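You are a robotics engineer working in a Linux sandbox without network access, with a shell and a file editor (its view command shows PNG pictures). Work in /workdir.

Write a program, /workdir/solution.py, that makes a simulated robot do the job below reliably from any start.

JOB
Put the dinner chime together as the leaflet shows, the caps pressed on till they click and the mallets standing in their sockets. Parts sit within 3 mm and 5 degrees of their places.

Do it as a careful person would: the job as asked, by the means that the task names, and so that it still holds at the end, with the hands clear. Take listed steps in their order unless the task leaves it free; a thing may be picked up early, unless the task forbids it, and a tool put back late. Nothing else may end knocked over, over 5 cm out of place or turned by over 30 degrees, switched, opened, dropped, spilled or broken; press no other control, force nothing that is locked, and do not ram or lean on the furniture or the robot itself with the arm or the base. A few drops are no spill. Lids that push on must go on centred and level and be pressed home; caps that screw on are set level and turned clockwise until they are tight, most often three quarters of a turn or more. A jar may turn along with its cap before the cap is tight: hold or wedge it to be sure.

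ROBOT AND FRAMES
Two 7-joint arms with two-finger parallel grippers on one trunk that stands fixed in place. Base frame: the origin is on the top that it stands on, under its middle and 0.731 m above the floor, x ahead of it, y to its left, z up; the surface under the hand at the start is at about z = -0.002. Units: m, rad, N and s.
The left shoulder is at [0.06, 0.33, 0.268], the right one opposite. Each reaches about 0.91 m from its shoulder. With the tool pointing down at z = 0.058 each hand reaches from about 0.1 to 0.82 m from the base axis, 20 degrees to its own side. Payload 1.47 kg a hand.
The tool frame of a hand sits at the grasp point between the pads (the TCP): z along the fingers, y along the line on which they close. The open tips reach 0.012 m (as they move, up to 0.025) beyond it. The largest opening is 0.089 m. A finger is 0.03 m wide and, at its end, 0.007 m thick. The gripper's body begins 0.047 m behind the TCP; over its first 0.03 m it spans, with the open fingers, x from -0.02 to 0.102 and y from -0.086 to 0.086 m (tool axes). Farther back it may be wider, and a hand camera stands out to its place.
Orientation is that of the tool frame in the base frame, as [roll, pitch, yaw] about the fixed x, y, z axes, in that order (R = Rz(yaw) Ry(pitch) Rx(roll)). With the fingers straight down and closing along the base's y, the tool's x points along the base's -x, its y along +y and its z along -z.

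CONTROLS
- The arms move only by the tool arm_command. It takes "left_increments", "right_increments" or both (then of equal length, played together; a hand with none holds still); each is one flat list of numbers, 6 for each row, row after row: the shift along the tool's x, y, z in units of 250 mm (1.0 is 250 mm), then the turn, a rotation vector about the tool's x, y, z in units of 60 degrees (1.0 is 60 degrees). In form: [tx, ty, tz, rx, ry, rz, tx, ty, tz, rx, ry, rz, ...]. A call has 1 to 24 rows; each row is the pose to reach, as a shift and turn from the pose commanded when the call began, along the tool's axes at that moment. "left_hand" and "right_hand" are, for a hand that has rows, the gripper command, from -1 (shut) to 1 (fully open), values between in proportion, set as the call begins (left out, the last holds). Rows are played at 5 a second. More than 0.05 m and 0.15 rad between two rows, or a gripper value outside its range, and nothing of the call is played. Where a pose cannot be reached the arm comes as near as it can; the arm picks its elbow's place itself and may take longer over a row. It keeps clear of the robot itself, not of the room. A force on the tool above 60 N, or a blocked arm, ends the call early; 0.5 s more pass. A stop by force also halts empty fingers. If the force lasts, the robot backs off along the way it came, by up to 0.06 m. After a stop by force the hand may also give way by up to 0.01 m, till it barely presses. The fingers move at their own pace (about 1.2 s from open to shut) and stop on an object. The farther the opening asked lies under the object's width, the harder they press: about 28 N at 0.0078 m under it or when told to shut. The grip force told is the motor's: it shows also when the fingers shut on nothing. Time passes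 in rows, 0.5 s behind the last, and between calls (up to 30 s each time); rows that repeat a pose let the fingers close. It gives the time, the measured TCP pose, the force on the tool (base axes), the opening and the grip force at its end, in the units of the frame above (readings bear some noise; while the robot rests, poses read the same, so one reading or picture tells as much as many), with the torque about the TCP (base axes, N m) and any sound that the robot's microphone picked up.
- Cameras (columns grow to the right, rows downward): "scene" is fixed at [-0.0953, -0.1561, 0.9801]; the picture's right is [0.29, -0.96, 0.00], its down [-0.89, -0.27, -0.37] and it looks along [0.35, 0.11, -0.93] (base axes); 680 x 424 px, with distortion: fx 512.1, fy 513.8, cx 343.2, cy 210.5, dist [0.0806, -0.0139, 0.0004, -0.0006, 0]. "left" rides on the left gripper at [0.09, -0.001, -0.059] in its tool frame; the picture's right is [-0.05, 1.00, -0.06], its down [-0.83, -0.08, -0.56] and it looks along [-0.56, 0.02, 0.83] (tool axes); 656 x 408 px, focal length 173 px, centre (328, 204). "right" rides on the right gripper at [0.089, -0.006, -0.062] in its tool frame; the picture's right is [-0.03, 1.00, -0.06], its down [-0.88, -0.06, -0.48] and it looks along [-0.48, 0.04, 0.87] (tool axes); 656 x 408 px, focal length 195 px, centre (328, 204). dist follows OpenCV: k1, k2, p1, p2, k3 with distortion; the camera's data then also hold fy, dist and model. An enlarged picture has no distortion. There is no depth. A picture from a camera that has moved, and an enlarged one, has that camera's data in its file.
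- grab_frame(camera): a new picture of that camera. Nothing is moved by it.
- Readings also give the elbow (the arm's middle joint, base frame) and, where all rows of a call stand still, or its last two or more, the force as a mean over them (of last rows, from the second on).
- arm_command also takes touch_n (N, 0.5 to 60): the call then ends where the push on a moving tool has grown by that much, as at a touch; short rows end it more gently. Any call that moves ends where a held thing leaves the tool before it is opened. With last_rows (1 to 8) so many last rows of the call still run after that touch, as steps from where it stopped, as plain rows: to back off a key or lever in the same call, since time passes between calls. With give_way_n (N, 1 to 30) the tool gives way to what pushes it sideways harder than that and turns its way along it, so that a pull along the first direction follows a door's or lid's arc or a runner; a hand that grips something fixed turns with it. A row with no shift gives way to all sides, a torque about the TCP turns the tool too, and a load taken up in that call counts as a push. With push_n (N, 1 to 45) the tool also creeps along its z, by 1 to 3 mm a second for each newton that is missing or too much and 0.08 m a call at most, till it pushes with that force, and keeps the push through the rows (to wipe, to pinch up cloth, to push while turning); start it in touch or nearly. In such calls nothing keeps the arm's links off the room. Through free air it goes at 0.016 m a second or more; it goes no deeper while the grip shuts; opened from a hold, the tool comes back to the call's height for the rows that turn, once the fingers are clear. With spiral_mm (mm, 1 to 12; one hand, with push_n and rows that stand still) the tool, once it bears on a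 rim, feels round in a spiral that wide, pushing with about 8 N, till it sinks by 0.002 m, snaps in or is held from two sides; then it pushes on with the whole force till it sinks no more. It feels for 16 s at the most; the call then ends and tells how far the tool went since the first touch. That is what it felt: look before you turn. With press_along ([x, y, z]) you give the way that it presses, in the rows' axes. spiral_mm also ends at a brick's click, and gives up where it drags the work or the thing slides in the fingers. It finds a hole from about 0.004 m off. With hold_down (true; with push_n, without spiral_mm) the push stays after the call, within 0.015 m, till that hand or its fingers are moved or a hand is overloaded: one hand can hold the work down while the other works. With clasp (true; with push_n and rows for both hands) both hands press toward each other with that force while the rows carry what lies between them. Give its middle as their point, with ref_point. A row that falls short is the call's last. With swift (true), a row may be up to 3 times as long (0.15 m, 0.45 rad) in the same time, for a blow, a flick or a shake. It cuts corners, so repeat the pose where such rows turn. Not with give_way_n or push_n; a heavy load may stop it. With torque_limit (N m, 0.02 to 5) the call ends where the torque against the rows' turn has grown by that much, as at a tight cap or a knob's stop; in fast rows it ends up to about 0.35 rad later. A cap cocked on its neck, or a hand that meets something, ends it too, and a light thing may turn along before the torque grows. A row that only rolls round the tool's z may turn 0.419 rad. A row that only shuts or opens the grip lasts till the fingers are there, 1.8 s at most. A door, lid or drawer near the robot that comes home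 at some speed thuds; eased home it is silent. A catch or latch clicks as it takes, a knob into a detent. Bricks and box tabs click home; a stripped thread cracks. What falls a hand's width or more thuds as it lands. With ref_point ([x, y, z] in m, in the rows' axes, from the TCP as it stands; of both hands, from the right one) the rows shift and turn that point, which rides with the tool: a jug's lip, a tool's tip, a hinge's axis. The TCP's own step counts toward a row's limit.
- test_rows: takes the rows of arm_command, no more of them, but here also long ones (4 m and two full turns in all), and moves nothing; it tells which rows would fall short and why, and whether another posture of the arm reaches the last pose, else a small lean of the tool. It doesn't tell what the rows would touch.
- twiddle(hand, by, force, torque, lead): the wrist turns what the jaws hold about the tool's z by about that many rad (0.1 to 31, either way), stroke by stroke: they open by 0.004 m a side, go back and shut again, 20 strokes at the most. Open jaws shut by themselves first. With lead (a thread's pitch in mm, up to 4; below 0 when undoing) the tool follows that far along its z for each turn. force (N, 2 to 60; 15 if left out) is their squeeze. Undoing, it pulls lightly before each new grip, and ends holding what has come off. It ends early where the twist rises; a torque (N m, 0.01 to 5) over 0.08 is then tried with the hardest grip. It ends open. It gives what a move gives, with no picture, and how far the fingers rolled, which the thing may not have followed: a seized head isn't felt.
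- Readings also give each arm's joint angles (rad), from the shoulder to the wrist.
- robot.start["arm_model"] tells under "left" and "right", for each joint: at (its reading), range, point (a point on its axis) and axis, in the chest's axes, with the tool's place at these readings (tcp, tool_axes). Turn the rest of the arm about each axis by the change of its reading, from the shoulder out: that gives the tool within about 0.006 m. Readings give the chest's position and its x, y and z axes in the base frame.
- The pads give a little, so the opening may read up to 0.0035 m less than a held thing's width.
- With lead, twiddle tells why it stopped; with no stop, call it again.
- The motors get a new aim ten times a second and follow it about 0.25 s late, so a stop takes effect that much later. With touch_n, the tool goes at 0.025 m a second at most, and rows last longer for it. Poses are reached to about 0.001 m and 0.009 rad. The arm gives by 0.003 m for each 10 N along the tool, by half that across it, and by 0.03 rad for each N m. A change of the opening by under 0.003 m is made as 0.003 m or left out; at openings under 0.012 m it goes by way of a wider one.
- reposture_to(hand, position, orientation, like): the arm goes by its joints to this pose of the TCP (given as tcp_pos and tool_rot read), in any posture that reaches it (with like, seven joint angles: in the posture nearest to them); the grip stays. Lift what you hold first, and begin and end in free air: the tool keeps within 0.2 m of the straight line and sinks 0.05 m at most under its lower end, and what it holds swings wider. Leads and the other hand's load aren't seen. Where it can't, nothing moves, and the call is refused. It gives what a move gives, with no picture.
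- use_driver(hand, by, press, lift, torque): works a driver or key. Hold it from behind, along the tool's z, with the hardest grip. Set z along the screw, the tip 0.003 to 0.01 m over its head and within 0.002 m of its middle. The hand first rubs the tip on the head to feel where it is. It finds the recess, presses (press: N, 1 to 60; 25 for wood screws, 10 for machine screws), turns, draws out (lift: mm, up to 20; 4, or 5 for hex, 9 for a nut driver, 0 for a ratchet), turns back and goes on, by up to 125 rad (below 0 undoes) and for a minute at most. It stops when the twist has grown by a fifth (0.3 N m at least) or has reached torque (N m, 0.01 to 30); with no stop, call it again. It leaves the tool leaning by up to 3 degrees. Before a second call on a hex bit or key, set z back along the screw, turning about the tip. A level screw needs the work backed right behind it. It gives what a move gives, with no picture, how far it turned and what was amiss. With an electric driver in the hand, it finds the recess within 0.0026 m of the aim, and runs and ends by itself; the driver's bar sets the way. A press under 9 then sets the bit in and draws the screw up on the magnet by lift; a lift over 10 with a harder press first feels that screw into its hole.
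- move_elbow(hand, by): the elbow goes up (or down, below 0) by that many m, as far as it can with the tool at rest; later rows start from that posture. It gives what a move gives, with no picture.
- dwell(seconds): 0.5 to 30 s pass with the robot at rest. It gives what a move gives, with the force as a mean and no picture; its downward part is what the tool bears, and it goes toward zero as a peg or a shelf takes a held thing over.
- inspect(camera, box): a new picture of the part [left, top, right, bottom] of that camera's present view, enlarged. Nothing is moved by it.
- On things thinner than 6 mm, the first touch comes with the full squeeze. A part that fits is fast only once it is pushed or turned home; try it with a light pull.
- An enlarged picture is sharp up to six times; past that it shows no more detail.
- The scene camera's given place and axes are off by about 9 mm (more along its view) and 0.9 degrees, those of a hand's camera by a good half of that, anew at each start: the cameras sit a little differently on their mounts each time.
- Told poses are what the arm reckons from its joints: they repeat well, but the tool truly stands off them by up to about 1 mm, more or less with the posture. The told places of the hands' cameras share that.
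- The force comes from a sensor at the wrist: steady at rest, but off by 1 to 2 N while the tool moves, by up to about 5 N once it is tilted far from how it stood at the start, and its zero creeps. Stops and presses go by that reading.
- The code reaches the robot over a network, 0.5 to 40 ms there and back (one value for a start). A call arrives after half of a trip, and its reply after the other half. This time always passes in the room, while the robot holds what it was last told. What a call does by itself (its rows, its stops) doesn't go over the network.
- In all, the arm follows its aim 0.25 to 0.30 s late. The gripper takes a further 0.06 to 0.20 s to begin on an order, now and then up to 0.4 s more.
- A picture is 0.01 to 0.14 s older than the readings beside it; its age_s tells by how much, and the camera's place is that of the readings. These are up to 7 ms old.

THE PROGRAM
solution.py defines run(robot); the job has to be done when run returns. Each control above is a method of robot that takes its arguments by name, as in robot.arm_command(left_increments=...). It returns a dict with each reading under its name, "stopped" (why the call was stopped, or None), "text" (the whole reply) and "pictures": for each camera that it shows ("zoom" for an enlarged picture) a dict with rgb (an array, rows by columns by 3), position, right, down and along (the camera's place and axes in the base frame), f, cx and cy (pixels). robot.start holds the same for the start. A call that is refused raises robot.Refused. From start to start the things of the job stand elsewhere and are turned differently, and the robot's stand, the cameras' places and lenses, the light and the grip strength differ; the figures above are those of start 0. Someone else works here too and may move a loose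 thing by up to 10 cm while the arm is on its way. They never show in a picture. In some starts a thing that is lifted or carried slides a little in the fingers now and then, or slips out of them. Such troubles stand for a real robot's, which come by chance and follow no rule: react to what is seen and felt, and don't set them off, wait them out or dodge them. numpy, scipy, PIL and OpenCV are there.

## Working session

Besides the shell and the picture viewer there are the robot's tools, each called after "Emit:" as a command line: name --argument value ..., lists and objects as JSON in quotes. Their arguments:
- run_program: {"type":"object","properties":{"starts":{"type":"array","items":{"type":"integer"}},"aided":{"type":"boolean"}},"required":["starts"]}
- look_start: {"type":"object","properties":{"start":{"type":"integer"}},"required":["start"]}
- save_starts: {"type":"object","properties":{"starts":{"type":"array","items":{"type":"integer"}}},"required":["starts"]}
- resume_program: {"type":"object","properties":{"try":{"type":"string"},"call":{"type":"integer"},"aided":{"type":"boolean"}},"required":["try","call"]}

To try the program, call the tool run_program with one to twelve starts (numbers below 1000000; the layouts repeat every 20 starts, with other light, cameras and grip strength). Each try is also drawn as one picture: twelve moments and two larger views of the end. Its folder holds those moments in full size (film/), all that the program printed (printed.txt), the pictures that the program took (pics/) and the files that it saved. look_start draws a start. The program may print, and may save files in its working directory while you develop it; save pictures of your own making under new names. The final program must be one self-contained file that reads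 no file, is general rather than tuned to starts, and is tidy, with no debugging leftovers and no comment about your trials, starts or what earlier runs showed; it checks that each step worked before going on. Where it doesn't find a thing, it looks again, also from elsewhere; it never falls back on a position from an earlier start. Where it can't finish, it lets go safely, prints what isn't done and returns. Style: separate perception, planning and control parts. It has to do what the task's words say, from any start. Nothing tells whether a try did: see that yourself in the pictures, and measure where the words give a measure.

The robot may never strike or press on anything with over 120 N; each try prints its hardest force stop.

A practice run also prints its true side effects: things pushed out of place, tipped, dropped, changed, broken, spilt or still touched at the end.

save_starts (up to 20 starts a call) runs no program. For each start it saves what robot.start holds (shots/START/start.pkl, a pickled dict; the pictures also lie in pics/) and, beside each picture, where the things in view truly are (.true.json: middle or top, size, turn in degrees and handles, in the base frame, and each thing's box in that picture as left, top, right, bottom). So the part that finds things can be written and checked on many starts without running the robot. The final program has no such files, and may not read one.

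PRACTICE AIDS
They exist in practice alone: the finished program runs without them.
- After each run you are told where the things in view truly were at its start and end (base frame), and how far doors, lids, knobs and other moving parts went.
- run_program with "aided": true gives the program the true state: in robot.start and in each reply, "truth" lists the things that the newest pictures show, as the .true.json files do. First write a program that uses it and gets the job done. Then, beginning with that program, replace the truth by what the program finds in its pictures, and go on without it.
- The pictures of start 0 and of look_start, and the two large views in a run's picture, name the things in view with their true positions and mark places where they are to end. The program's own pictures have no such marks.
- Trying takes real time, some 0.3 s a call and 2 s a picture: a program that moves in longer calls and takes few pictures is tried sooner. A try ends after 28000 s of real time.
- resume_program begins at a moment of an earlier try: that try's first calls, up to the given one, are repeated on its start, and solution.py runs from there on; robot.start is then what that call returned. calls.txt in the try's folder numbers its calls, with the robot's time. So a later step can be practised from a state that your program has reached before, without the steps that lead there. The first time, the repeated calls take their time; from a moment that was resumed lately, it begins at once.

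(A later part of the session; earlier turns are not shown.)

```bash
cd /workdir/dev && cat src/00_head.py && sed -n 1,480p src/10_perception.py
```

```text
"""Puts the dinner chime together: four tone bars, four caps and two mallets.

The file has four parts: the shapes of the kit and the hand, perception (pictures
to poses), planning (poses to tool paths) and control (moves, checks, retries).
Units are m, rad and N; places are in the base frame unless said otherwise.
"""
from copy import copy
from dataclasses import dataclass, replace
from functools import cache, partial
from itertools import combinations, permutations, product

import cv2
import numpy as np
from scipy.ndimage import gaussian_filter1d
from scipy.sparse.csgraph import connected_components
from scipy.spatial import cKDTree
from scipy.spatial.transform import Rotation

MM = 0.001
DEG = np.pi / 180
EX, EY, UP = np.eye(3)


# =============================================================================
# Shapes
# =============================================================================

def unit(v):
    return v / np.maximum(np.linalg.norm(v, axis=-1, keepdims=True), 1e-12)


def turn(vector):
    """The rotation matrix of a rotation vector."""
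    return Rotation.from_rotvec(vector).as_matrix()


def turn_of(matrix):
    """The rotation vector of a rotation matrix."""
    return Rotation.from_matrix(matrix).as_rotvec()


def swing(a, b):
    """The least rotation that takes the unit vector a to b."""
    axis = np.cross(a, b)
    if np.linalg.norm(axis) < 1e-9:
        axis = np.cross(a, EX if abs(a[0]) < 0.9 else EY)
    return turn(unit(axis) * np.arccos(np.clip(a @ b, -1, 1)))


def bearing(v):
    """The angle of a vector about the vertical."""
    return np.arctan2(v[..., 1], v[..., 0])


def wrapped(angle):
    return (angle + np.pi) % (2 * np.pi) - np.pi


def distance(a, b):
    return np.linalg.norm(a - b, axis=-1)


def lattice(low, high, step):
    """Points all over the faces of a block."""
    lines = [np.linspace(a, b, int(np.ceil((b - a) / step)) + 1) for a, b in zip(low, high)]
    points = np.stack(np.meshgrid(*lines), axis=-1).reshape(-1, 3)
    return points[((points == low) | (points == high)).any(1)]


def compass(n):
    """n level unit vectors, evenly spread."""
    angles = np.arange(n) * 2 * np.pi / n
    return np.column_stack([np.cos(angles), np.sin(angles), np.zeros(n)])


@dataclass(frozen=True, eq=False)
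class Pose:
    p: np.ndarray
    R: np.ndarray

    def outer(self, points):
        """Points of this frame, told in the frame that it stands in."""
        return self.p + np.asarray(points) @ self.R.T

    def inner(self, points):
        return (np.asarray(points) - self.p) @ self.R

    def carrying(self, other):
        """A pose or part of this frame, told in the frame that it stands in."""
        return replace(other, p=self.outer(other.p), R=self.R @ other.R)

    def seeing(self, other):
        return replace(other, p=self.inner(other.p), R=self.R.T @ other.R)

    def shifted(self, by):
        return replace(self, p=self.p + by)


@dataclass(frozen=True, eq=False)
class Part(Pose):
    """A part of the kit. Its drawing is stretched by `wide` in x and y, by `tall` in z."""
    kind: str = ''
    wide: float = 1.0
    tall: float = 1.0
    match: float = 0.0

    @property
    def stretch(self):
        return np.array([self.wide, self.wide, self.tall]) * MM

    def at(self, drawing_points):
        """Where points of the part's drawing are."""
        return self.outer(np.asarray(drawing_points) * self.stretch)

    @property
    def mark(self):
        """The point by which the part is spotted: a bar's spot, a cap's middle, a mallet's head."""
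        return self.at((0, 0, HEAD_Z if self.kind == 'mallet' else 0))

    @property
    def girth(self):
        """Its width where the fingers take it."""
        return {'cap': 2 * CAP[0][1], 'mallet': 2 * SHAFT[-1][1]}.get(self.kind, BAR_WIDTH) * self.wide * MM

    @property
    def skin(self):
        return self.at(drawing_skin(self.kind))

    def overturned(self):
        """A bar or cap that fills the same space with its other face up."""
        return replace(self, p=self.at((0, 0, -BAR_THICK * (self.kind != 'cap'))), R=self.R * (1, -1, -1))


# The drawings are in mm. Box: origin in the middle of its top, y toward the tall pins.
BOX_HALF = (118, 85)
BOX_HEIGHT = 44
FELT_TOP, SHORT_PIN_TOP, TALL_PIN_TOP = 6, 15, 25
SOCKETS = ((100, 60, 2), (100, -20, 2))
# Bars, in the leaflet's order: origin in the middle of the spotted face, x along them.
# Their holes fit only the pair of pins that stands at their slot's x.
BAR_LENGTH = {'red': 190, 'yellow': 168, 'green': 150, 'blue': 134}
SLOT_X = {'red': -90, 'yellow': -38, 'green': 14, 'blue': 66}
HOLE_X = {colour: 0.276 * length for colour, length in BAR_LENGTH.items()}
BAR_WIDTH, BAR_THICK = 30, 8
BAR_HALF = {colour: (length / 2, BAR_WIDTH / 2) for colour, length in BAR_LENGTH.items()}
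# Turned parts, as (z, radius). Cap: origin in its middle, open toward -z.
# Mallet: origin at the end of its shaft.
CAP = ((-7.5, 8), (5, 8), (7.5, 6))
SHAFT = ((0, 2.8), (1.5, 4), (136, 4))
HEAD = ((136, 5.8), (140, 11.8), (152, 12), (157, 10.5), (160, 5.7))
HEAD_Z = 148
PIN_END = ((TALL_PIN_TOP - 9, 2.5), (TALL_PIN_TOP - 2, 2.5), (TALL_PIN_TOP, 1.3))


@dataclass(frozen=True)
class Seat:
    """Where a part's origin ends in the box's drawing, how far above that it first meets the box,
    and within what height of it the part has surely gone in."""
    name: str
    kind: str
    place: tuple
    entry: float
    slack: float

    def part(self, box, spin=0.0):
        return Part(box.at(self.place), box.R @ turn(UP * (np.pi / 2 + spin)), self.kind, box.wide, box.tall)


BAR_SEATS = [Seat(f'the {colour} bar', colour, (x, 0, FELT_TOP + BAR_THICK), TALL_PIN_TOP - FELT_TOP, 4.5)
             for colour, x in SLOT_X.items()]
CAP_SEATS = [Seat(f'the cap of the {colour} bar', 'cap', (x, HOLE_X[colour], 23.6), 9, 3.6)
             for colour, x in SLOT_X.items()]
MALLET_SEATS = [Seat(f'the {which} mallet', 'mallet', (x, y, z - 32), 32, 10)
                for which, (x, y, z) in zip(('first', 'second'), SOCKETS)]
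SEATS = BAR_SEATS + CAP_SEATS + MALLET_SEATS


@cache
def drawing_skin(kind):
    """Points close together all over a part's drawing; of the box, over what faces up."""
    def block(low, high):
        return lattice(low, high, 1.2)

    def turned(profile):
        z, radius = np.transpose([(profile[0][0], 0), *profile, (profile[-1][0], 0)])
        way = np.append(0, np.cumsum(np.hypot(np.diff(z), np.diff(radius))))
        return np.concatenate([compass(48) * np.interp(s, way, radius) + UP * np.interp(s, way, z)
                               for s in np.arange(0, way[-1], 1.2)])

    if kind == 'box':
        x, y = np.add(BOX_HALF, 4)
        pins = [turned(((FELT_TOP, 10), (FELT_TOP, 2.5), (top, 2.5))) + (SLOT_X[colour], sign * HOLE_X[colour], 0)
                for colour, (sign, top) in product(SLOT_X, ((-1, SHORT_PIN_TOP), (1, TALL_PIN_TOP)))]
        return np.concatenate([block((-x, -y, 0), (x, y, 0))] + pins)
    if kind in BAR_LENGTH:
        x, y = BAR_HALF[kind]
        return block((-x, -y, -BAR_THICK), (x, y, 0))
    return turned(CAP if kind == 'cap' else SHAFT + HEAD)


MAX_OPENING = 0.089
PAD_HALF = 0.015
# Behind the fingers, in the tool frame: the camera, its stalk, the motor and the wrist.
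WRIST_BLOCKS = np.array([((0.075, -0.026, -0.095), (0.120, 0.022, -0.050)),
                         ((0.020, -0.015, -0.150), (0.115, 0.015, -0.090)),
                         ((-0.038, -0.053, -0.150), (0.038, 0.053, -0.080)),
                         ((-0.050, -0.050, -0.290), (0.050, 0.050, -0.150))])


def finger_reach(width):
    """How far the finger tips stand beyond the TCP at this opening."""
    return np.sqrt(0.055 ** 2 - (width / 2 - 0.009) ** 2) - 0.030


def hand_blocks(width):
    """The hand as blocks (low corner, high corner) in the tool frame, finger ends first."""
    tip, gap = finger_reach(width), width / 2
    finger = [((-0.015, gap, tip - 0.038), (0.015, gap + 0.007, tip)),
              ((-0.007, gap + 0.005, tip - 0.052), (0.007, gap + 0.014, tip - 0.007)),
              ((-0.015, gap, -0.047), (0.015, gap + 0.018, tip - 0.038)),
              ((-0.015, gap, -0.062), (0.015, gap + 0.046, tip - 0.056))]
    blocks = []
    for low, high in finger:
        blocks += [(low, high), ((low[0], -high[1], low[2]), (high[0], -low[1], high[2]))]
    return np.array(blocks + [((-0.021, -0.053, -0.080), (0.021, 0.053, -0.047))])


# =============================================================================
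# Perception: cameras
# =============================================================================

WORK_AREA = ((0.0, -0.66), (0.66, 0.66))


def camera_pose(picture):
    u, _, vt = np.linalg.svd(np.column_stack([picture[k] for k in ('right', 'down', 'along')]))
    return Pose(np.array(picture['position'], float), u @ vt)


class Camera:
    """A hand's camera: its mount as told, the error of that, and its white balance."""

    def __init__(self, picture, tool):
        self.told_mount = tool.seeing(camera_pose(picture))
        self.f = picture['f']
        self.size = np.array(picture['rgb'].shape[1::-1])
        self.error = np.zeros(6)
        self.white = np.ones(3, np.float32)

    def corrected(self, told):
        return told.carrying(Pose(self.error[:3], turn(self.error[3:])))

    @property
    def mount(self):
        return self.corrected(self.told_mount)

    def window(self, tool, points):
        """The box of the picture that holds these points, for enlarging."""
        q = self.mount.inner(tool.inner(points))
        uv = np.clip(self.size / 2 + self.f * q[:, :2] / np.maximum(q[:, 2:], 0.01), 0, self.size)
        share = np.clip((np.ptp(uv, axis=0) / self.size).max(), 1 / 6, 1)
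        half = share * self.size / 2
        middle = np.clip((uv.min(0) + uv.max(0)) / 2, half, self.size - half)
        return [int(round(x)) for x in np.r_[middle - half, middle + half]]

    def balance(self, view):
        """Takes the commonest tint of the work top for white."""
        colours, seen = view.sample(view.rgb.astype(np.float32), level_grid(*WORK_AREA, 0, 0.005))
        colours = colours[seen] + 1
        colours = colours[(colours.min(1) > np.median(colours.min(1))) & (colours.max(1) < 250)]
        if len(colours) > 100:
            self.white = np.median(colours / colours.mean(1, keepdims=True), axis=0)


def tint(name, colours):
    """How strongly these colours show the named material; higher is more so."""
    r, g, b = np.moveaxis(colours, -1, 0)
    total = r + g + b + 25
    if name == 'dark':
        return -0.2 * np.log(colours.max(-1) + 12) - 0.6 * np.ptp(colours, axis=-1) / total
    if name == 'light':
        return 0.1 * np.log(total)
    if name == 'grey':
        return -np.ptp(colours, axis=-1) / total
    return {'red': lambda: r - np.maximum(g, b), 'yellow': lambda: np.minimum(r, g) - b,
            'green': lambda: g - np.maximum(r, b), 'blue': lambda: b - np.maximum(r, g)}[name]() / total


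class View:
    """A picture of a hand's camera, with what is needed to measure in it."""

    def __init__(self, picture, camera, tool, width):
        self.rgb, self.camera, self.tool, self.width = picture['rgb'], camera, tool, width
        self.told = camera_pose(picture)
        self.f = picture['f']
        self.centre = np.array([picture['cx'], picture['cy']]) - 0.5
        self.refresh()

    def refresh(self):
        """Takes over the camera's present calibration."""
        self.eye = self.camera.corrected(self.told)
        self.image = cv2.GaussianBlur(self.rgb.astype(np.float32), (0, 0), 0.7) / self.camera.white
        self.open = np.ones(self.rgb.shape[:2], np.uint8)
        for low, high in hand_blocks(self.width):
            self.cover(self.tool.outer(list(product(*zip(low - 0.7 * MM, high + 0.7 * MM)))))

    def cover(self, points):
        """Marks as hidden what lies behind the convex hull of these points."""
        points = points[self.eye.inner(points)[:, 2] > 0.005]
        if len(points) > 2:
            cv2.fillConvexPoly(self.open, cv2.convexHull(self.project(points).round().astype(np.int32)), 0)

    def without(self, parts):
        """This view, with what lies behind these parts marked as hidden."""
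        view = copy(self)
        view.open = self.open.copy()
        for part in parts:
            for piece in np.array_split(part.skin[::5], 4 if part.kind == 'mallet' else 1):
                view.cover(piece + 1 * MM * unit(piece - piece.mean(0)))
        return view

    def project(self, points):
        q = self.eye.inner(points)
        return self.centre + self.f * q[..., :2] / np.maximum(q[..., 2:], 1e-3)

    def pixels_per_metre(self, point):
        return self.f / max(self.eye.inner(point)[2], 0.03)

    def shows_detail(self, point):
        return self.pixels_per_metre(point) > 3 / MM

    def shows(self, points):
        """Which of these points are in plain sight."""
        u, v = self.project(points).round().astype(int).T
        inside = (u >= 0) & (u < self.open.shape[1]) & (v >= 0) & (v < self.open.shape[0])
        inside[inside] = self.open[v[inside], u[inside]] > 0
        return inside

    def read(self, image, uv):
        """The image's values at a grid of pixels, and whether these are in plain sight."""
        uv = np.clip(uv, -1e4, 1e4).astype(np.float32)
        return (cv2.remap(image, uv, None, cv2.INTER_LINEAR, borderMode=cv2.BORDER_REPLICATE),
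                cv2.remap(self.open, uv, None, cv2.INTER_NEAREST) > 0)

    def sample(self, image, points):
        return self.read(image, self.project(points))

    def tint_at(self, name, points):
        """The named tint at a grid of points; NaN where they are hidden."""
        colours, seen = self.sample(self.image, points)
        return np.where(seen, tint(name, colours), np.nan)

    def tinted(self, name, centre, radius, least):
        """Whether most of a level ring shows at least so much of the named tint."""
        return np.mean(self.tint_at(name, centre + radius * compass(12)[None]) > least) > 0.7


def level_grid(low, high, z, step):
    x, y = np.meshgrid(np.arange(low[0], high[0], step), np.arange(low[1], high[1], step))
    return np.stack([x, y, np.full_like(x, z)], axis=-1)


# =============================================================================
# Perception: fitting a part's outline to the edges in pictures
# =============================================================================
# An outline is a list of strokes: (drawing points, points just ahead of them on
# the stroke, a point inside, the tints of which one is stronger inside, if any is known).

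def circle_stroke(centre, radius, tints, n=32):
    rim = compass(n) * radius
    return centre + rim, centre + rim @ turn(0.02 * UP).T, np.array(centre, float), tints


def face_strokes(part, view, centre, half, tints, overhang=0.02):
    """The edges of a level face of a part's drawing behind which its sides are hidden."""
< truncated lines 376-439 >
...rn np.array([cv2.pointPolygonTest(hull, uv, True) < -2 for uv in view.project(mallet.at(stroke[0]))])

    head = silhouette_stroke(mallet, view, HEAD, ['red'], 60)
    shaft = silhouette_stroke(mallet, view, SHAFT, ['yellow', 'green'], 140)
    return trimmed(head, beside(head, SHAFT)) + trimmed(shaft, beside(shaft, HEAD))


def outline(part, view):
    """A part's strokes in this view, the one by which it is spotted first."""
    from_above = part.inner(view.eye.p)[2] > 0
    if part.kind == 'box':
        return box_strokes(part, view)
    if part.kind == 'cap':
        z, radius = CAP[-1 if from_above else 0]
        end_face = [circle_stroke((0, 0, z), radius, [], 24)] * int(view.shows_detail(part.p))
        return [silhouette_stroke(part, view, CAP, ['dark', 'grey'], 80)] + end_face
    if part.kind == 'mallet':
        return mallet_strokes(part, view)
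    z = 0 if from_above else -BAR_THICK
    return ([circle_stroke((0, 0, 0), 9, [])] * int(from_above)
            + [circle_stroke((sign * HOLE_X[part.kind], 0, z), 3.3, [], 24) for sign in (1, -1)]
            + face_strokes(part, view, (0, 0, z), BAR_HALF[part.kind], []))


def fitting_step(tints, inner, outer):
    """From 0 to 1, how well a step between these colours suits a stroke with these tints."""
    if not tints:
        return 1
    return np.clip(np.max([tint(name, inner) - tint(name, outer) for name in tints], axis=0) / 0.04, 0, 1)


def aligned(part, views, shifts=((0, 0, 0),), turns=((0, 0, 0),), pivot=None, strokes=None):
    """The part after that one of these shifts, and of these turns about a pivot, which puts
    most of its outline (or of so many of its strokes) on edges. Its `match` tells how much."""
    pivot = part.mark if pivot is None else pivot
    shifts, turns = np.asarray(shifts), turn(turns)
    scores = []
    for view in views:
        score, count = 0, 0
        apart = max(1.2, 0.9 * MM * view.pixels_per_metre(pivot))
        for points, ahead, inside, tints in outline(part, view)[:strokes]:
            here, onward, middle = (view.project((part.at(np.atleast_2d(some)) - pivot) @ turns.transpose(0, 2, 1)
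                                                 + pivot + shifts[:, None, None]) for some in (points, ahead, inside))
            uv, normal = (a.reshape(-1, len(points), 2) for a in (here, outward(here, onward, middle)))
            (inner, seen), (outer, _) = (view.read(view.image, uv + k * apart * normal) for k in (-1, 1))
            contrast = distance(inner, outer) / (np.linalg.norm(inner + outer, axis=-1) / 2 + 20)
            score += (np.tanh(contrast / 0.15) * fitting_step(tints, inner, outer) * seen).sum(1)
            count += len(points)
        scores.append(score / count)
    best = np.sum(scores, axis=0).argmax()
    move = Pose(pivot + shifts[best // len(turns)], turns[best % len(turns)])
    return replace(move.carrying(part.shifted(-pivot)), match=float(np.sort(scores, axis=0)[-2:, best][0]))


def outward(uv, ahead, inside):
    """A stroke's outward normals in the picture."""
    normal = unit(ahead - uv)[..., ::-1] * (1, -1)
    return np.where(np.sum(normal * (uv - inside), axis=-1, keepdims=True) < 0, -normal, normal)


def trace_edges(part, view, strokes, reach):
    """Seeks an edge within `reach` across each point of the strokes.

    Gives, for the points in plain sight, the drawing points, the edges' pixels, the
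    outward normals in the picture and whether an edge was found.
    """
    span = max(2.5, reach * view.pixels_per_metre(part.mark))
    offsets = np.arange(-np.ceil(span) - 3, np.ceil(span) + 3.1, 0.5)
    traced = []
    for points, ahead, inside, tints in strokes:
        uv, onward, middle = (view.project(part.at(some)) for some in (points, ahead, inside))
        along, normal = unit(onward - uv), outward(uv, onward, middle)
        grid = uv[:, None] + normal[:, None] * offsets[:, None]
        colours = np.mean([view.read(view.image, grid + k * along[:, None])[0] for k in (-1, 0, 1)], axis=0)
        seen = view.read(view.image, grid)[1]
        slope = np.linalg.norm(gaussian_filter1d(colours, 1.5, axis=1, order=1), axis=2)
        strength = slope / (np.linalg.norm(colours.mean(1), axis=1)[:, None] + 20)
        merit = strength * np.exp(-0.5 * (offsets / span) ** 2)
        merit *= fitting_step(tints, np.roll(colours, 5, axis=1), np.roll(colours, -5, axis=1))
        merit *= (strength >= np.roll(strength, 1, axis=1)) & (strength > np.roll(strength, -1, axis=1))
        merit *= (abs(offsets) <= span) & np.roll(seen, 4, axis=1) & np.roll(seen, -4, axis=1)
        rows, best = np.arange(len(uv)), np.clip(merit.argmax(1), 1, len(offsets) - 2)
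        before, peak, after = (strength[rows, best + k] for k in (-1, 0, 1))
        offset = offsets[best] + 0.25 * (after - before) / np.maximum(2 * peak - before - after, 1e-9)
        found = merit[rows, best] > 0.006
        plain = seen[:, abs(offsets) <= 2].all(1)
        edge = uv + normal * np.where(found, offset, 0)[:, None]
        traced.append((points[plain], edge[plain], normal[plain], found[plain]))
    return [np.concatenate(column) for column in zip(*traced)]


def fit(part, views, doubt, reaches=(3 * MM, 1.5 * MM, 0.8 * MM), strokes_of=outline, frame=None,
        cameras=(), hints=None, spare=0, play=0.15 * MM):
    """Moves a part till its outline lies on the edges in the views.

    `doubt` tells how far off it may be: three shifts and three turns in `frame` (the base's
    axes at its origin, if none is given), then its two stretches. Each view may be off a
    little by itself. The errors of `cameras` are fitted too. `hints` tell where each view
    shows the part to begin with. The result's `match` is the share of the outline in sight
    that lies on an edge, within twice `play`, in all but the `spare` worst views.
    """
    frame = frame or Pose(part.p, np.eye(3))
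    local = frame.seeing(part)
    spread = list(doubt) + ([4 * MM] * 3 + [0.6 * DEG] * 3) * len(cameras)
    n = len(spread)
    for view in views:
        scale = view.pixels_per_metre(part.mark) * MM
        spread += [0.25 * scale, 0.25 * scale, max(0.4, 0.1 * scale)]
    spread = np.maximum(spread, 1e-7)
    x = np.concatenate([np.zeros(8), *(camera.error for camera in cameras), np.zeros(3 * len(views))])

    def posed(x):
        for camera, error in zip(cameras, x[8:n].reshape(-1, 6)):
            camera.error = error.copy()
        for view in views if cameras else ():
            view.eye = view.camera.corrected(view.told)
        moved = frame.carrying(Pose(x[:3], turn(x[3:6])).carrying(local))
        return replace(moved, wide=part.wide + x[6], tall=part.tall + x[7])

    def misses(x):
        now = posed(x)
        return np.concatenate([np.sum((view.project(now.at(points)) + own[:2] - edge) * normal, axis=1) + own[2]
                               for view, (points, edge, normal, _), own
                               in zip(views, traces, x[n:].reshape(-1, 3))])

    for k, reach in enumerate(reaches):
        guesses = hints if hints and k == 0 else [posed(x)] * len(views)
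        traces = [trace_edges(guess, view, strokes_of(guess, view), reach)
                  for guess, view in zip(guesses, views)]
        found = np.concatenate([trace[3] for trace in traces])
        if found.sum() < 12:
            return replace(part, match=0.0)
        fine = np.concatenate([np.full(len(trace[3]), max(0.6, play * view.pixels_per_metre(part.mark)))
                               for trace, view in zip(traces, views)])
        for _ in range(5):
            miss = misses(x)
            tolerance = np.maximum(fine, 1.5 * np.median(abs(miss[found])))
            weight = found / (1 + (miss / tolerance) ** 2) / fine ** 2
            slopes = np.column_stack([(misses(x + 0.01 * step) - miss) / 0.01 for step in np.diag(spread)])
            normal_matrix = slopes.T @ (slopes * weight[:, None]) + np.eye(len(x))
            x = x - spread * np.linalg.solve(normal_matrix, slopes.T @ (weight * miss) + x / spread)
    hits = np.split(found & (abs(misses(x)) < 2 * fine), np.cumsum([len(trace[3]) for trace in traces[:-1]]))
    hits.sort(key=lambda some: some.sum() / (len(some) + 20))
    return replace(posed(x), match=float(np.mean([some.sum() / max(len(some), 30) for some in hits[spare:]])))


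# =============================================================================
# Perception: finding the parts
# =============================================================================

NEAR_SHIFTS = level_grid((-8 * MM, -8 * MM), (8 * MM, 8 * MM), 0, 0.7 * MM).reshape(-1, 3)


def round_things(view, name, z, inner, outer, least, area=WORK_AREA, gaps=1):
    """Places at height z where a tint is stronger at the radius `inner` than at `outer`,
    all round but for `gaps` of twelve directions; the clearest come first."""
    step = 1.25 * MM
    grid = level_grid(*area, z, step)
    colours, seen = view.sample(view.image, grid)
    level = tint(name, cv2.GaussianBlur(colours, (0, 0), 0.9))

    def ring(image, radius):
        return np.array([np.roll(image, np.round(-d[1::-1] * radius / step).astype(int), (0, 1))
                         for d in compass(12)])

    contrast = np.where(ring(seen, outer), ring(level, inner) - ring(level, outer), -1).astype(np.float32)
    worst = np.partition(contrast, gaps, axis=0)[gaps]
    score = cv2.GaussianBlur(np.maximum(worst, 0) * seen, (0, 0), 1.2)
    rows, columns = np.nonzero((score == cv2.dilate(score, np.ones((11, 11)))) & (score > least))
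    order = np.argsort(-score[rows, columns])[:14]
    return grid[rows[order], columns[order]]


def find_box(view, like=None, covered=()):
    """The chime box, known by its two brass sockets and its row of sound holes or bars."""
    z = like.p[2] if like else BOX_HEIGHT * MM - 0.004
    rings = round_things(view, 'yellow', z + 2 * MM, 7.5 * MM, 14 * MM, 0.02, gaps=2)
    span = np.subtract(*SOCKETS)
    wood = np.array([[(x, y, 0) for x in (-64, -12, 40, 104) for y in (-74, -48, 20)]])
    best = None
    for a, b in permutations(rings, 2):
        wide = np.linalg.norm(a - b) / (np.linalg.norm(span) * MM)
        if not 0.8 < wide < 1.3:
            continue
        box = Part(np.zeros(3), turn(UP * (bearing(a - b) - np.pi / 2)), 'box', wide, like.tall if like else 1.0)
        box = box.shifted(a - box.at(SOCKETS[0]))
        if np.mean(view.tint_at('red', box.at(wood)) > 0.03) < 0.5:
            continue
        doubt = (0.01, 0.01, 1 * MM, 0, 0, 0.1, 0.002 if like else 0.1, 0)
        box = fit(replace(box, wide=(like or box).wide), [view], doubt, (5 * MM, 3 * MM, 1.5 * MM),
                  partial(box_strokes, covered=covered, with_bars=True), hints=[box])
        if box.match > (best.match if best else 0.5):
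            best = box
    return best


def tracked(box, covered, views, close_views=()):
    """The box where these views show it; None if they tell that it isn't about where it was."""
    all_strokes = partial(box_strokes, covered=covered, with_bars=True)
    if sum(view.shows(box.at(stroke[0])).sum() for view in views for stroke in all_strokes(box, view)) < 40:
        return box
    rough = fit(box, views, (2 * MM, 2 * MM, 0, 0, 0, 1 * DEG, 0, 0), (3 * MM, 2 * MM, 1.2 * MM),
                all_strokes, spare=len(views) // 2, play=0.4 * MM)
    if rough.match < 0.6:
        return None
    views = [*views, *close_views]
    fine = fit(rough, views, (0.6 * MM, 0.6 * MM, 0, 0, 0, 0.2 * DEG, 0, 0), (1 * MM, 0.7 * MM, 0.5 * MM),
               partial(box_strokes, covered=covered), spare=len(views) // 2)
    return fine if fine.match > 0.6 else rough


def calibrated(cameras, views):
    """Fits these cameras' errors to views of the empty box, and gives the box; None if the views disagree."""
    hints = {view: box for view in views if (box := find_box(view))}
    if any(sum(view.camera is camera for view in hints) < 3 for camera in cameras):
        return None
    doubt = (0.02, 0.02, 0.02, 0, 0, 0.1, 0.1, 0)
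    box = max(hints.values(), key=lambda box: box.match)
    box = fit(box, list(hints), doubt, (2 * MM, 2 * MM), cameras=cameras, hints=list(hints.values()))
    for view in views:
        view.refresh()
    box = fit(box, views, doubt, (4 * MM, 2 * MM, 1 * MM, 1 * MM), cameras=cameras)
    return box if box.match > 0.8 else None


def deepened(part, pivot, view, views, kit):
    """A part that one view shows, moved along the line of sight to where the others show it too."""
    ray = (pivot - view.eye.p) / (pivot - view.eye.p)[2]
    rises = kit.p[2] + np.arange(-BOX_HEIGHT + 4, 50) * MM * kit.tall - pivot[2]
    return aligned(part, views, rises[:, None] * ray, pivot=pivot, strokes=1)


def bar_at(colour, place, by_hole, view, views, kit):
    """The bar whose spot, or one of whose holes, a view seems to show at this place."""
    if not (view.tinted('grey', place, (7 if by_hole else 12) * MM, -0.09)
            and (by_hole or view.tinted(colour, place, 4 * MM, 0.02))):
        return None
    bar = Part(place, np.eye(3), colour, kit.wide, kit.tall)
    bar, anchor = (bar.overturned(), (HOLE_X[colour], 0, -BAR_THICK)) if by_hole else (bar, (0, 0, 0))
    bar = deepened(bar.shifted(place - bar.at(anchor)), place, view, views, kit)
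    if bar.match < 0.4:
        return None
    angles = list(product(np.arange(0, 360 if by_hole else 180, 1.5), np.arange(-30, 31, 6)))
    bar = aligned(bar, views, turns=Rotation.from_euler('ZY', angles, True).as_rotvec(), pivot=bar.at(anchor))
    bar = aligned(bar, views, turns=np.arange(-36, 37, 6)[:, None] * DEG * bar.R[:, 0], pivot=bar.at(anchor))
    bar = measured(bar, views)
    if by_hole and any(other.tinted(colour, bar.overturned().p, 4 * MM, 0.05) for other in views):
        return bar.overturned()
    return bar


def mallet_at(place, view, views, kit):
    """The mallet whose red head a view seems to show at this place, on a pale wooden shaft."""
    ways = compass(360)
    shafts = place + ways[:, None] * np.linspace(20, HEAD_Z - 20, 40)[:, None] * MM * kit.tall
    aside = np.cross(UP, ways)[:, None] * 8 * MM
    ridge = view.tint_at('yellow', shafts) - np.maximum(view.tint_at('yellow', shafts + aside),
                                                        view.tint_at('yellow', shafts - aside))
    score = gaussian_filter1d(np.clip(np.nan_to_num(ridge) / 0.06, 0, 1).mean(1), 1, mode='wrap')
    if score.max() < 0.3 or not view.tinted('red', place, 7 * MM, 0.08):
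        return None
    mallet = Part(place, swing(UP, -ways[score.argmax()]), 'mallet', kit.wide, kit.tall)
    mallet = aligned(mallet.shifted(place - mallet.mark), [view], NEAR_SHIFTS / 2, strokes=1)
    mallet = deepened(mallet, mallet.mark, view, views, kit)
    if mallet.match < 0.4:
        return None
    sight = unit(mallet.mark - view.eye.p)
    axes = np.array([sight, unit(np.cross(sight, mallet.R[:, 2]))])
    mallet = aligned(mallet, views, turns=list(product(np.arange(-2, 2.1, 0.5), range(-36, 37))) @ axes * DEG)
```

```bash
cd /workdir/dev && sed -n 145,215p src/10_perception.py
```

```text
def face_strokes(part, view, centre, half, tints, overhang=0.02):
    """The edges of a level face of a part's drawing behind which its sides are hidden."""
    eye = part.inner(view.eye.p) / part.stretch - centre
    strokes = []
    for axis, sign in product((0, 1), (1, -1)):
        if half[axis] - sign * eye[axis] > overhang * abs(eye[2]):
            along = np.eye(3)[1 - axis]
            span = np.linspace(-0.9, 0.9, max(8, int(half[1 - axis] / 4))) * half[1 - axis]
            points = centre + sign * half[axis] * np.eye(3)[axis] + span[:, None] * along
            strokes.append((points, points + 0.2 * along, np.array(centre, float), tints))
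    return strokes


def trimmed(stroke, keep):
    """A list that holds the stroke with only some of its points, or nothing if none is kept."""
    points, ahead, inside, tints = stroke
    return [(points[keep], ahead[keep], inside, tints)] if keep.any() else []


def turned_points(profile, n=48):
    return np.concatenate([compass(n) * radius + z * UP for z, radius in profile])


def silhouette_stroke(part, view, profile, tints, n):
    """The silhouette of a convex turned shape."""
    points = turned_points(profile)
    uv = view.project(part.at(points))
    hull = cv2.convexHull(uv.astype(np.float32), returnPoints=False).ravel()
    hull = np.append(hull, hull[0])
    way = np.append(0, np.cumsum(np.linalg.norm(np.diff(points[hull], axis=0), axis=1) ** 0.8))
    marks = np.arange(n) / n * way[-1]
    here, ahead = (np.column_stack([np.interp(m, way, c) for c in points[hull].T])
                   for m in (marks, marks + 0.05))
    return here, ahead, points.mean(0), tints


def box_strokes(box, view, covered=(), with_bars=False):
    """The box's strokes while the slots `covered` bear their bars, which have some play there."""
    strokes = [circle_stroke(socket, 10, ['yellow', 'light']) for socket in SOCKETS]
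    for colour, x in SLOT_X.items():
        if colour not in covered:
            strokes.append(circle_stroke((x, 0, 0), 10.8, ['grey']))
            continue
        if with_bars:
            spot = (x, 0, FELT_TOP + BAR_THICK)
            strokes += [circle_stroke(spot, 9, [])] + face_strokes(box, view, spot, BAR_HALF[colour][::-1], [])
        pin = np.array([x, HOLE_X[colour], 0])
        if view.shows_detail(box.at(pin)):
            points, ahead, inside, _ = silhouette_stroke(replace(box, p=box.at(pin)), view, PIN_END, [], 50)
            strokes += trimmed((points + pin, ahead + pin, inside + pin, []), points[:, 2] > PIN_END[0][0] + 0.5)
            strokes.append(circle_stroke(pin + TALL_PIN_TOP * UP, PIN_END[-1][1], [], 16))
    eye = box.inner(view.eye.p) / box.stretch
    for stroke in face_strokes(box, view, (0, 0, 0), BOX_HALF, ['red'], overhang=0.15):
        free = np.ones(len(stroke[0]), bool)
        for colour, z in product(covered, (FELT_TOP, FELT_TOP + BAR_THICK)):
            sighted = stroke[0] + (eye - stroke[0]) * z / eye[2] - SLOT_X[colour] * EX
            free &= (abs(sighted[:, :2]) > np.add(BAR_HALF[colour][::-1], 3.5)).any(1)
        strokes += trimmed(stroke, free)
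    return strokes


def mallet_strokes(mallet, view):
    """The silhouettes of head and shaft, but for where the one crosses the other."""
    def beside(stroke, profile):
        hull = cv2.convexHull(view.project(mallet.at(turned_points(profile))).astype(np.float32))
        return np.array([cv2.pointPolygonTest(hull, uv, True) < -2 for uv in view.project(mallet.at(stroke[0]))])

    head = silhouette_stroke(mallet, view, HEAD, ['red'], 60)
    shaft = silhouette_stroke(mallet, view, SHAFT, ['yellow', 'green'], 140)
```

```bash
cd /workdir/dev && sed -n 480,590p src/10_perception.py; cat src/20_obstacles.py
```

```text
    mallet = aligned(mallet, views, turns=list(product(np.arange(-2, 2.1, 0.5), range(-36, 37))) @ axes * DEG)
    mallet = measured(with_shaft_end(mallet, views), views)
    return mallet if sum(other.tinted('red', mallet.mark, 8 * MM, 0.08) for other in views) > 1 else None


def with_shaft_end(mallet, views):
    """The mallet, stretched from its head to where the wood of its shaft ends."""
    lengths = np.arange(0.12, 0.18, 0.5 * MM)
    wood = np.array([view.tint_at('yellow', (mallet.mark - lengths[:, None] * mallet.R[:, 2])[None])[0]
                     for view in views])
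    fall = -np.nan_to_num(gaussian_filter1d(wood, 2.5, order=1)).sum(0)
    if fall.max() < 0.012:
        return mallet
    length = lengths[fall.argmax()]
    return replace(mallet, p=mallet.mark - length * mallet.R[:, 2], tall=length / (HEAD_Z * MM))


def cap_at(place, view, views, kit):
    """The black cap that a view seems to show at this place. Only close views tell which way up it is."""
    cap = aligned(Part(place, np.eye(3), 'cap', kit.wide, kit.tall), [view], NEAR_SHIFTS, strokes=1)
    if cap.match < 0.4 or not view.tinted('grey', cap.p, 4 * MM, -0.08):
        return None
    cap = measured(deepened(cap, cap.p, view, views, kit), views)
    x, y, z = kit.inner(cap.p) / kit.stretch
    if cap.match < 0.25 or z < 4 - BOX_HEIGHT * (abs(x) > BOX_HALF[0] or abs(y) > BOX_HALF[1]):
        return None
    if not view.shows_detail(cap.p):
        return cap
    guesses = [cap.overturned().shifted(-2 * MM * UP)]
    if cap.match < 0.9:
        guesses += [replace(cap, R=swing(UP, way)) for way in compass(12)]
    return max([cap] + [measured(guess, views) for guess in guesses], key=lambda c: c.match + 0.02 * (c is cap))


def measured(part, views):
    """The whole pose of a loose part that is roughly known. Two views have to show it."""
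    turns_and_stretches = {'mallet': (0.1, 0.1, 0, 0, 0.03), 'cap': (0.1, 0.1, 0, 0.005, 0.01)}
    doubt = (5 * MM,) * 3 + turns_and_stretches.get(part.kind, (0.1, 0.1, 0.1, 0.002, 0))
    if part.kind == 'cap' and not views[0].shows_detail(part.p):
        doubt = doubt[:3] + (0,) * 5
    return fit(part, views, doubt, (2.5 * MM, 1.5 * MM, 0.8 * MM), frame=Pose(part.mark, part.R),
               spare=len(views) - 2)


def find_parts(kind, views, kit, z, area, by_holes=False):
    """The parts of a kind that lie in an area, about at the height z; the clearest come first."""
    parts = []
    for view in views:
        if kind == 'mallet':
            places = round_things(view, 'red', z, 6 * MM, 18 * MM * kit.wide, 0.03, area, gaps=3)
        elif kind == 'cap':
            places = round_things(view, 'dark', z, 4 * MM, 14 * MM * kit.wide, 0.035, area, gaps=3)
        elif by_holes:
            places = round_things(view, 'dark', z, 1 * MM, 6.5 * MM * kit.wide, 0.03, area, gaps=0)
        else:
            places = round_things(view, kind, z, 5 * MM, 12.5 * MM * kit.wide, 0.025, area)
        for place in places:
            sight = unit(place - view.eye.p)
            if any(np.linalg.norm(np.cross(sight, known.mark - place)) < 0.01 for known in parts):
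                continue
            if kind in BAR_LENGTH:
                part = bar_at(kind, place, by_holes, view, views, kit)
            else:
                part = (cap_at if kind == 'cap' else mallet_at)(place, view, views, kit)
            if part and part.match > 0.78 and all(distance(part.mark, known.mark) > 0.012 for known in parts):
                parts.append(part)
            if parts and kind in BAR_LENGTH:
                return parts
    return sorted(parts, key=lambda part: -part.match)


def still_there(part, view):
    seen = fit(part, [view], (2 * MM, 2 * MM, 0, 0, 0, 2 * DEG, 0, 0))
    return seen.match > 0.55 and distance(seen.mark, part.mark) < 2.5 * MM


def held_part(part, view, pinch):
    """A part in the fingers. It may have slid down between the pads, or turned about the point `pinch`."""
    across = view.tool.R[:, 1]
    level = unit(np.cross(UP, across))
    frame = Pose(pinch, np.column_stack([level, across, np.cross(level, across)]))
    # A part's width in the picture says little about its distance, and a cap even gives in the grip.
    slide, swivel, doubt = {
        'cap': (0, 0, (0.4 * MM, 0.4 * MM, 1.2 * MM, 0.4 * DEG, 0.4 * DEG, 0.4 * DEG, 0.05, 0.05)),
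        'mallet': (6, 0, (0.8 * MM, 0.3 * MM, 1.2 * MM, 0.3 * DEG, 1 * DEG, 0.3 * DEG, 0.05, 0)),
    }.get(part.kind, (18, 20, (1.2 * MM, 0.4 * MM, 1.2 * MM, 0.4 * DEG, 2 * DEG, 0.4 * DEG, 0, 0)))

    def refined(guess):
        seen = fit(guess, [view], doubt, (2 * MM, 1.2 * MM, 0.8 * MM), frame=frame)
        return replace(seen, wide=part.wide, tall=part.tall)

    unmoved = refined(part)
    if unmoved.match > 0.85:
        return unmoved
    shifts = list(product(np.arange(-slide, slide + 1, 1.5), [0], np.arange(-8, 13))) @ frame.R.T * MM
    moved = refined(aligned(part, [view], shifts, np.arange(-swivel, swivel + 1, 2)[:, None] * DEG * across, pinch))
    return moved if moved.match > unmoved.match + 0.08 else unmoved


def sits(part, views):
    """Whether the views show a part in this pose."""
    if part.kind == 'mallet':
        seen = fit(part, views, (0, 0, 3 * MM, 2 * DEG, 2 * DEG, 0, 0, 0), (6 * MM, 3 * MM, 1 * MM), spare=1)
    else:
        seen = fit(part, views, (2 * MM, 2 * MM, 2 * MM, 1 * DEG, 1 * DEG, 1 * DEG, 0, 0), spare=1)
    return seen.match > 0.5 and distance(seen.p, part.p) < 3 * MM and seen.R[2, 2] > np.cos(5 * DEG)


# =============================================================================
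# Perception: what else stands about
# =============================================================================

def standing_things(views, table):
    """Points on the edges of whatever stands on the work top, where the views agree on them."""
    step = 4 * MM
    heights = table + np.arange(0, 0.34, 6 * MM)
    area = ((0.1, -0.75), (0.8, 0.7))
    shades = [cv2.GaussianBlur(np.log(view.image.mean(2) + 15), (0, 0), view.f / 300) for view in views]

    def mean(image):
        return cv2.blur(image, (7, 7))

    agreement = []
    for z in heights:
        grid = level_grid(*area, z, step)
        total, squares, count = 0, 0, 0
        for view, shade in zip(views, shades):
            flat, seen = view.sample(shade, grid)
            drop = view.eye.p[2] - z
            seen &= np.linalg.norm(grid[..., :2] - view.eye.p[:2], axis=-1) < 3.5 * drop
            seen = cv2.erode(seen.astype(np.uint8), np.ones((7, 7)))
            slope = np.dstack([cv2.Sobel(flat, cv2.CV_32F, *d) for d in ((1, 0), (0, 1))]) / 8
            slope *= (seen / np.sqrt(mean((slope ** 2).sum(2)) + 0.012 ** 2))[..., None]
            total, squares, count = total + slope, squares + (slope ** 2).sum(2), count + seen.astype(np.float32)
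        shared = ((total ** 2).sum(2) - squares) / np.maximum(count * (count - 1), 12)
        agreement.append(np.where(shared > 0.3, mean(shared), 0))
    agreement = np.array(agreement)
    layer, row, column = np.nonzero(agreement > 0.3)
    points = np.column_stack([grid[row, column, :2], heights[layer]])
    merit = agreement[layer, row, column]
    votes, chances = np.zeros((2, len(points)))
    for view in views:
        seen = view.shows(points)
        u, v = view.project(points[seen]).round().astype(int).T
        best = np.zeros(view.open.shape, np.float32)
        np.maximum.at(best, (v, u), merit[seen])
        chances += seen
        votes[seen] += merit[seen] > 0.9 * cv2.dilate(best, np.ones((5, 5)))[v, u]
    points = points[(votes >= 0.6 * chances) & (points[:, 2] > table + 0.03)]
    return points[cKDTree(points).query_ball_point(points, 0.02, return_length=True) >= 8]


def leaflet_sheet(points, table):
    """Points all over the leaflet: the leaning plane that holds most of the given points."""
    normals = np.array([turn(UP * heading) @ turn(EY * lean) @ -EX for heading, lean
                        in product(np.arange(-30, 31, 2) * DEG, np.arange(16, 48, 2) * DEG)])
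    tallies = np.array([gaussian_filter1d(np.histogram(points @ normal, 300, (-0.9, 0))[0] * 1.0, 1)
                        for normal in normals])
    best, shelf = np.unravel_index(tallies.argmax(), tallies.shape)
    normal, offset = normals[best], -0.9 + (shelf + 0.5) * 3 * MM
    across = unit(np.cross(UP, normal))
    upward = np.cross(normal, across)
    spots = np.sort(points[abs(points @ normal - offset) < 6 * MM] @ across)
    spots = max(np.split(spots, np.flatnonzero(np.diff(spots) > 0.03) + 1), key=len)
    if len(spots) < 100:
        return np.zeros((0, 3))
    foot = normal * offset + upward * (table - offset * normal[2]) / upward[2]
    sheet = level_grid((spots[0] - 0.02, 0), (spots[-1] + 0.02, 0.38), 0, 3 * MM).reshape(-1, 3)
    return Pose(foot, np.column_stack([across, upward, normal])).outer(sheet)


def clutter(views, table, box):
    """Points on the leaflet and on the other big things that stand round the work."""
    points = standing_things(views, table)
    points = points[(abs(box.inner(points) / box.stretch)[:, :2] > np.add(BOX_HALF, 25)).any(1)]
    low = points[(points[:, 2] > table + 0.045) & (points[:, 2] < table + 0.15)]
    if len(low):
        tree = cKDTree(low)
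        group = connected_components(tree.sparse_distance_matrix(tree, 0.012), directed=False)[1]
        low = low[np.bincount(group)[group] >= 120]
    return np.concatenate([leaflet_sheet(points, table), low])


def tray_woodwork(views, area, box, parts):
    """Points on the pale wooden rims and rails of the trays, and on the taller rests beside mallets."""
    def near(points, part, margin):
        return np.isfinite(cKDTree(part.skin[:, :2]).query(points[:, :2], distance_upper_bound=margin)[0])

    def layer(height):
        grid = level_grid(*area, box.at((0, 0, height - BOX_HEIGHT))[2], 1.4 * MM)
        pale = np.array([view.tint_at('yellow', grid) for view in views])
        return grid[((pale > 0.05).sum(0) >= 2) & ~(pale < 0.04).any(0)]

    rests = layer(20)
    wood = np.concatenate([layer(12.5)] + [rests[near(rests, part, 0.04)] for part in parts if part.kind == 'mallet'])
    for part in (box, *parts):
        wood = wood[~near(wood, part, {'box': 0.015, 'mallet': 4 * MM}.get(part.kind, 1 * MM))]
    return wood
```

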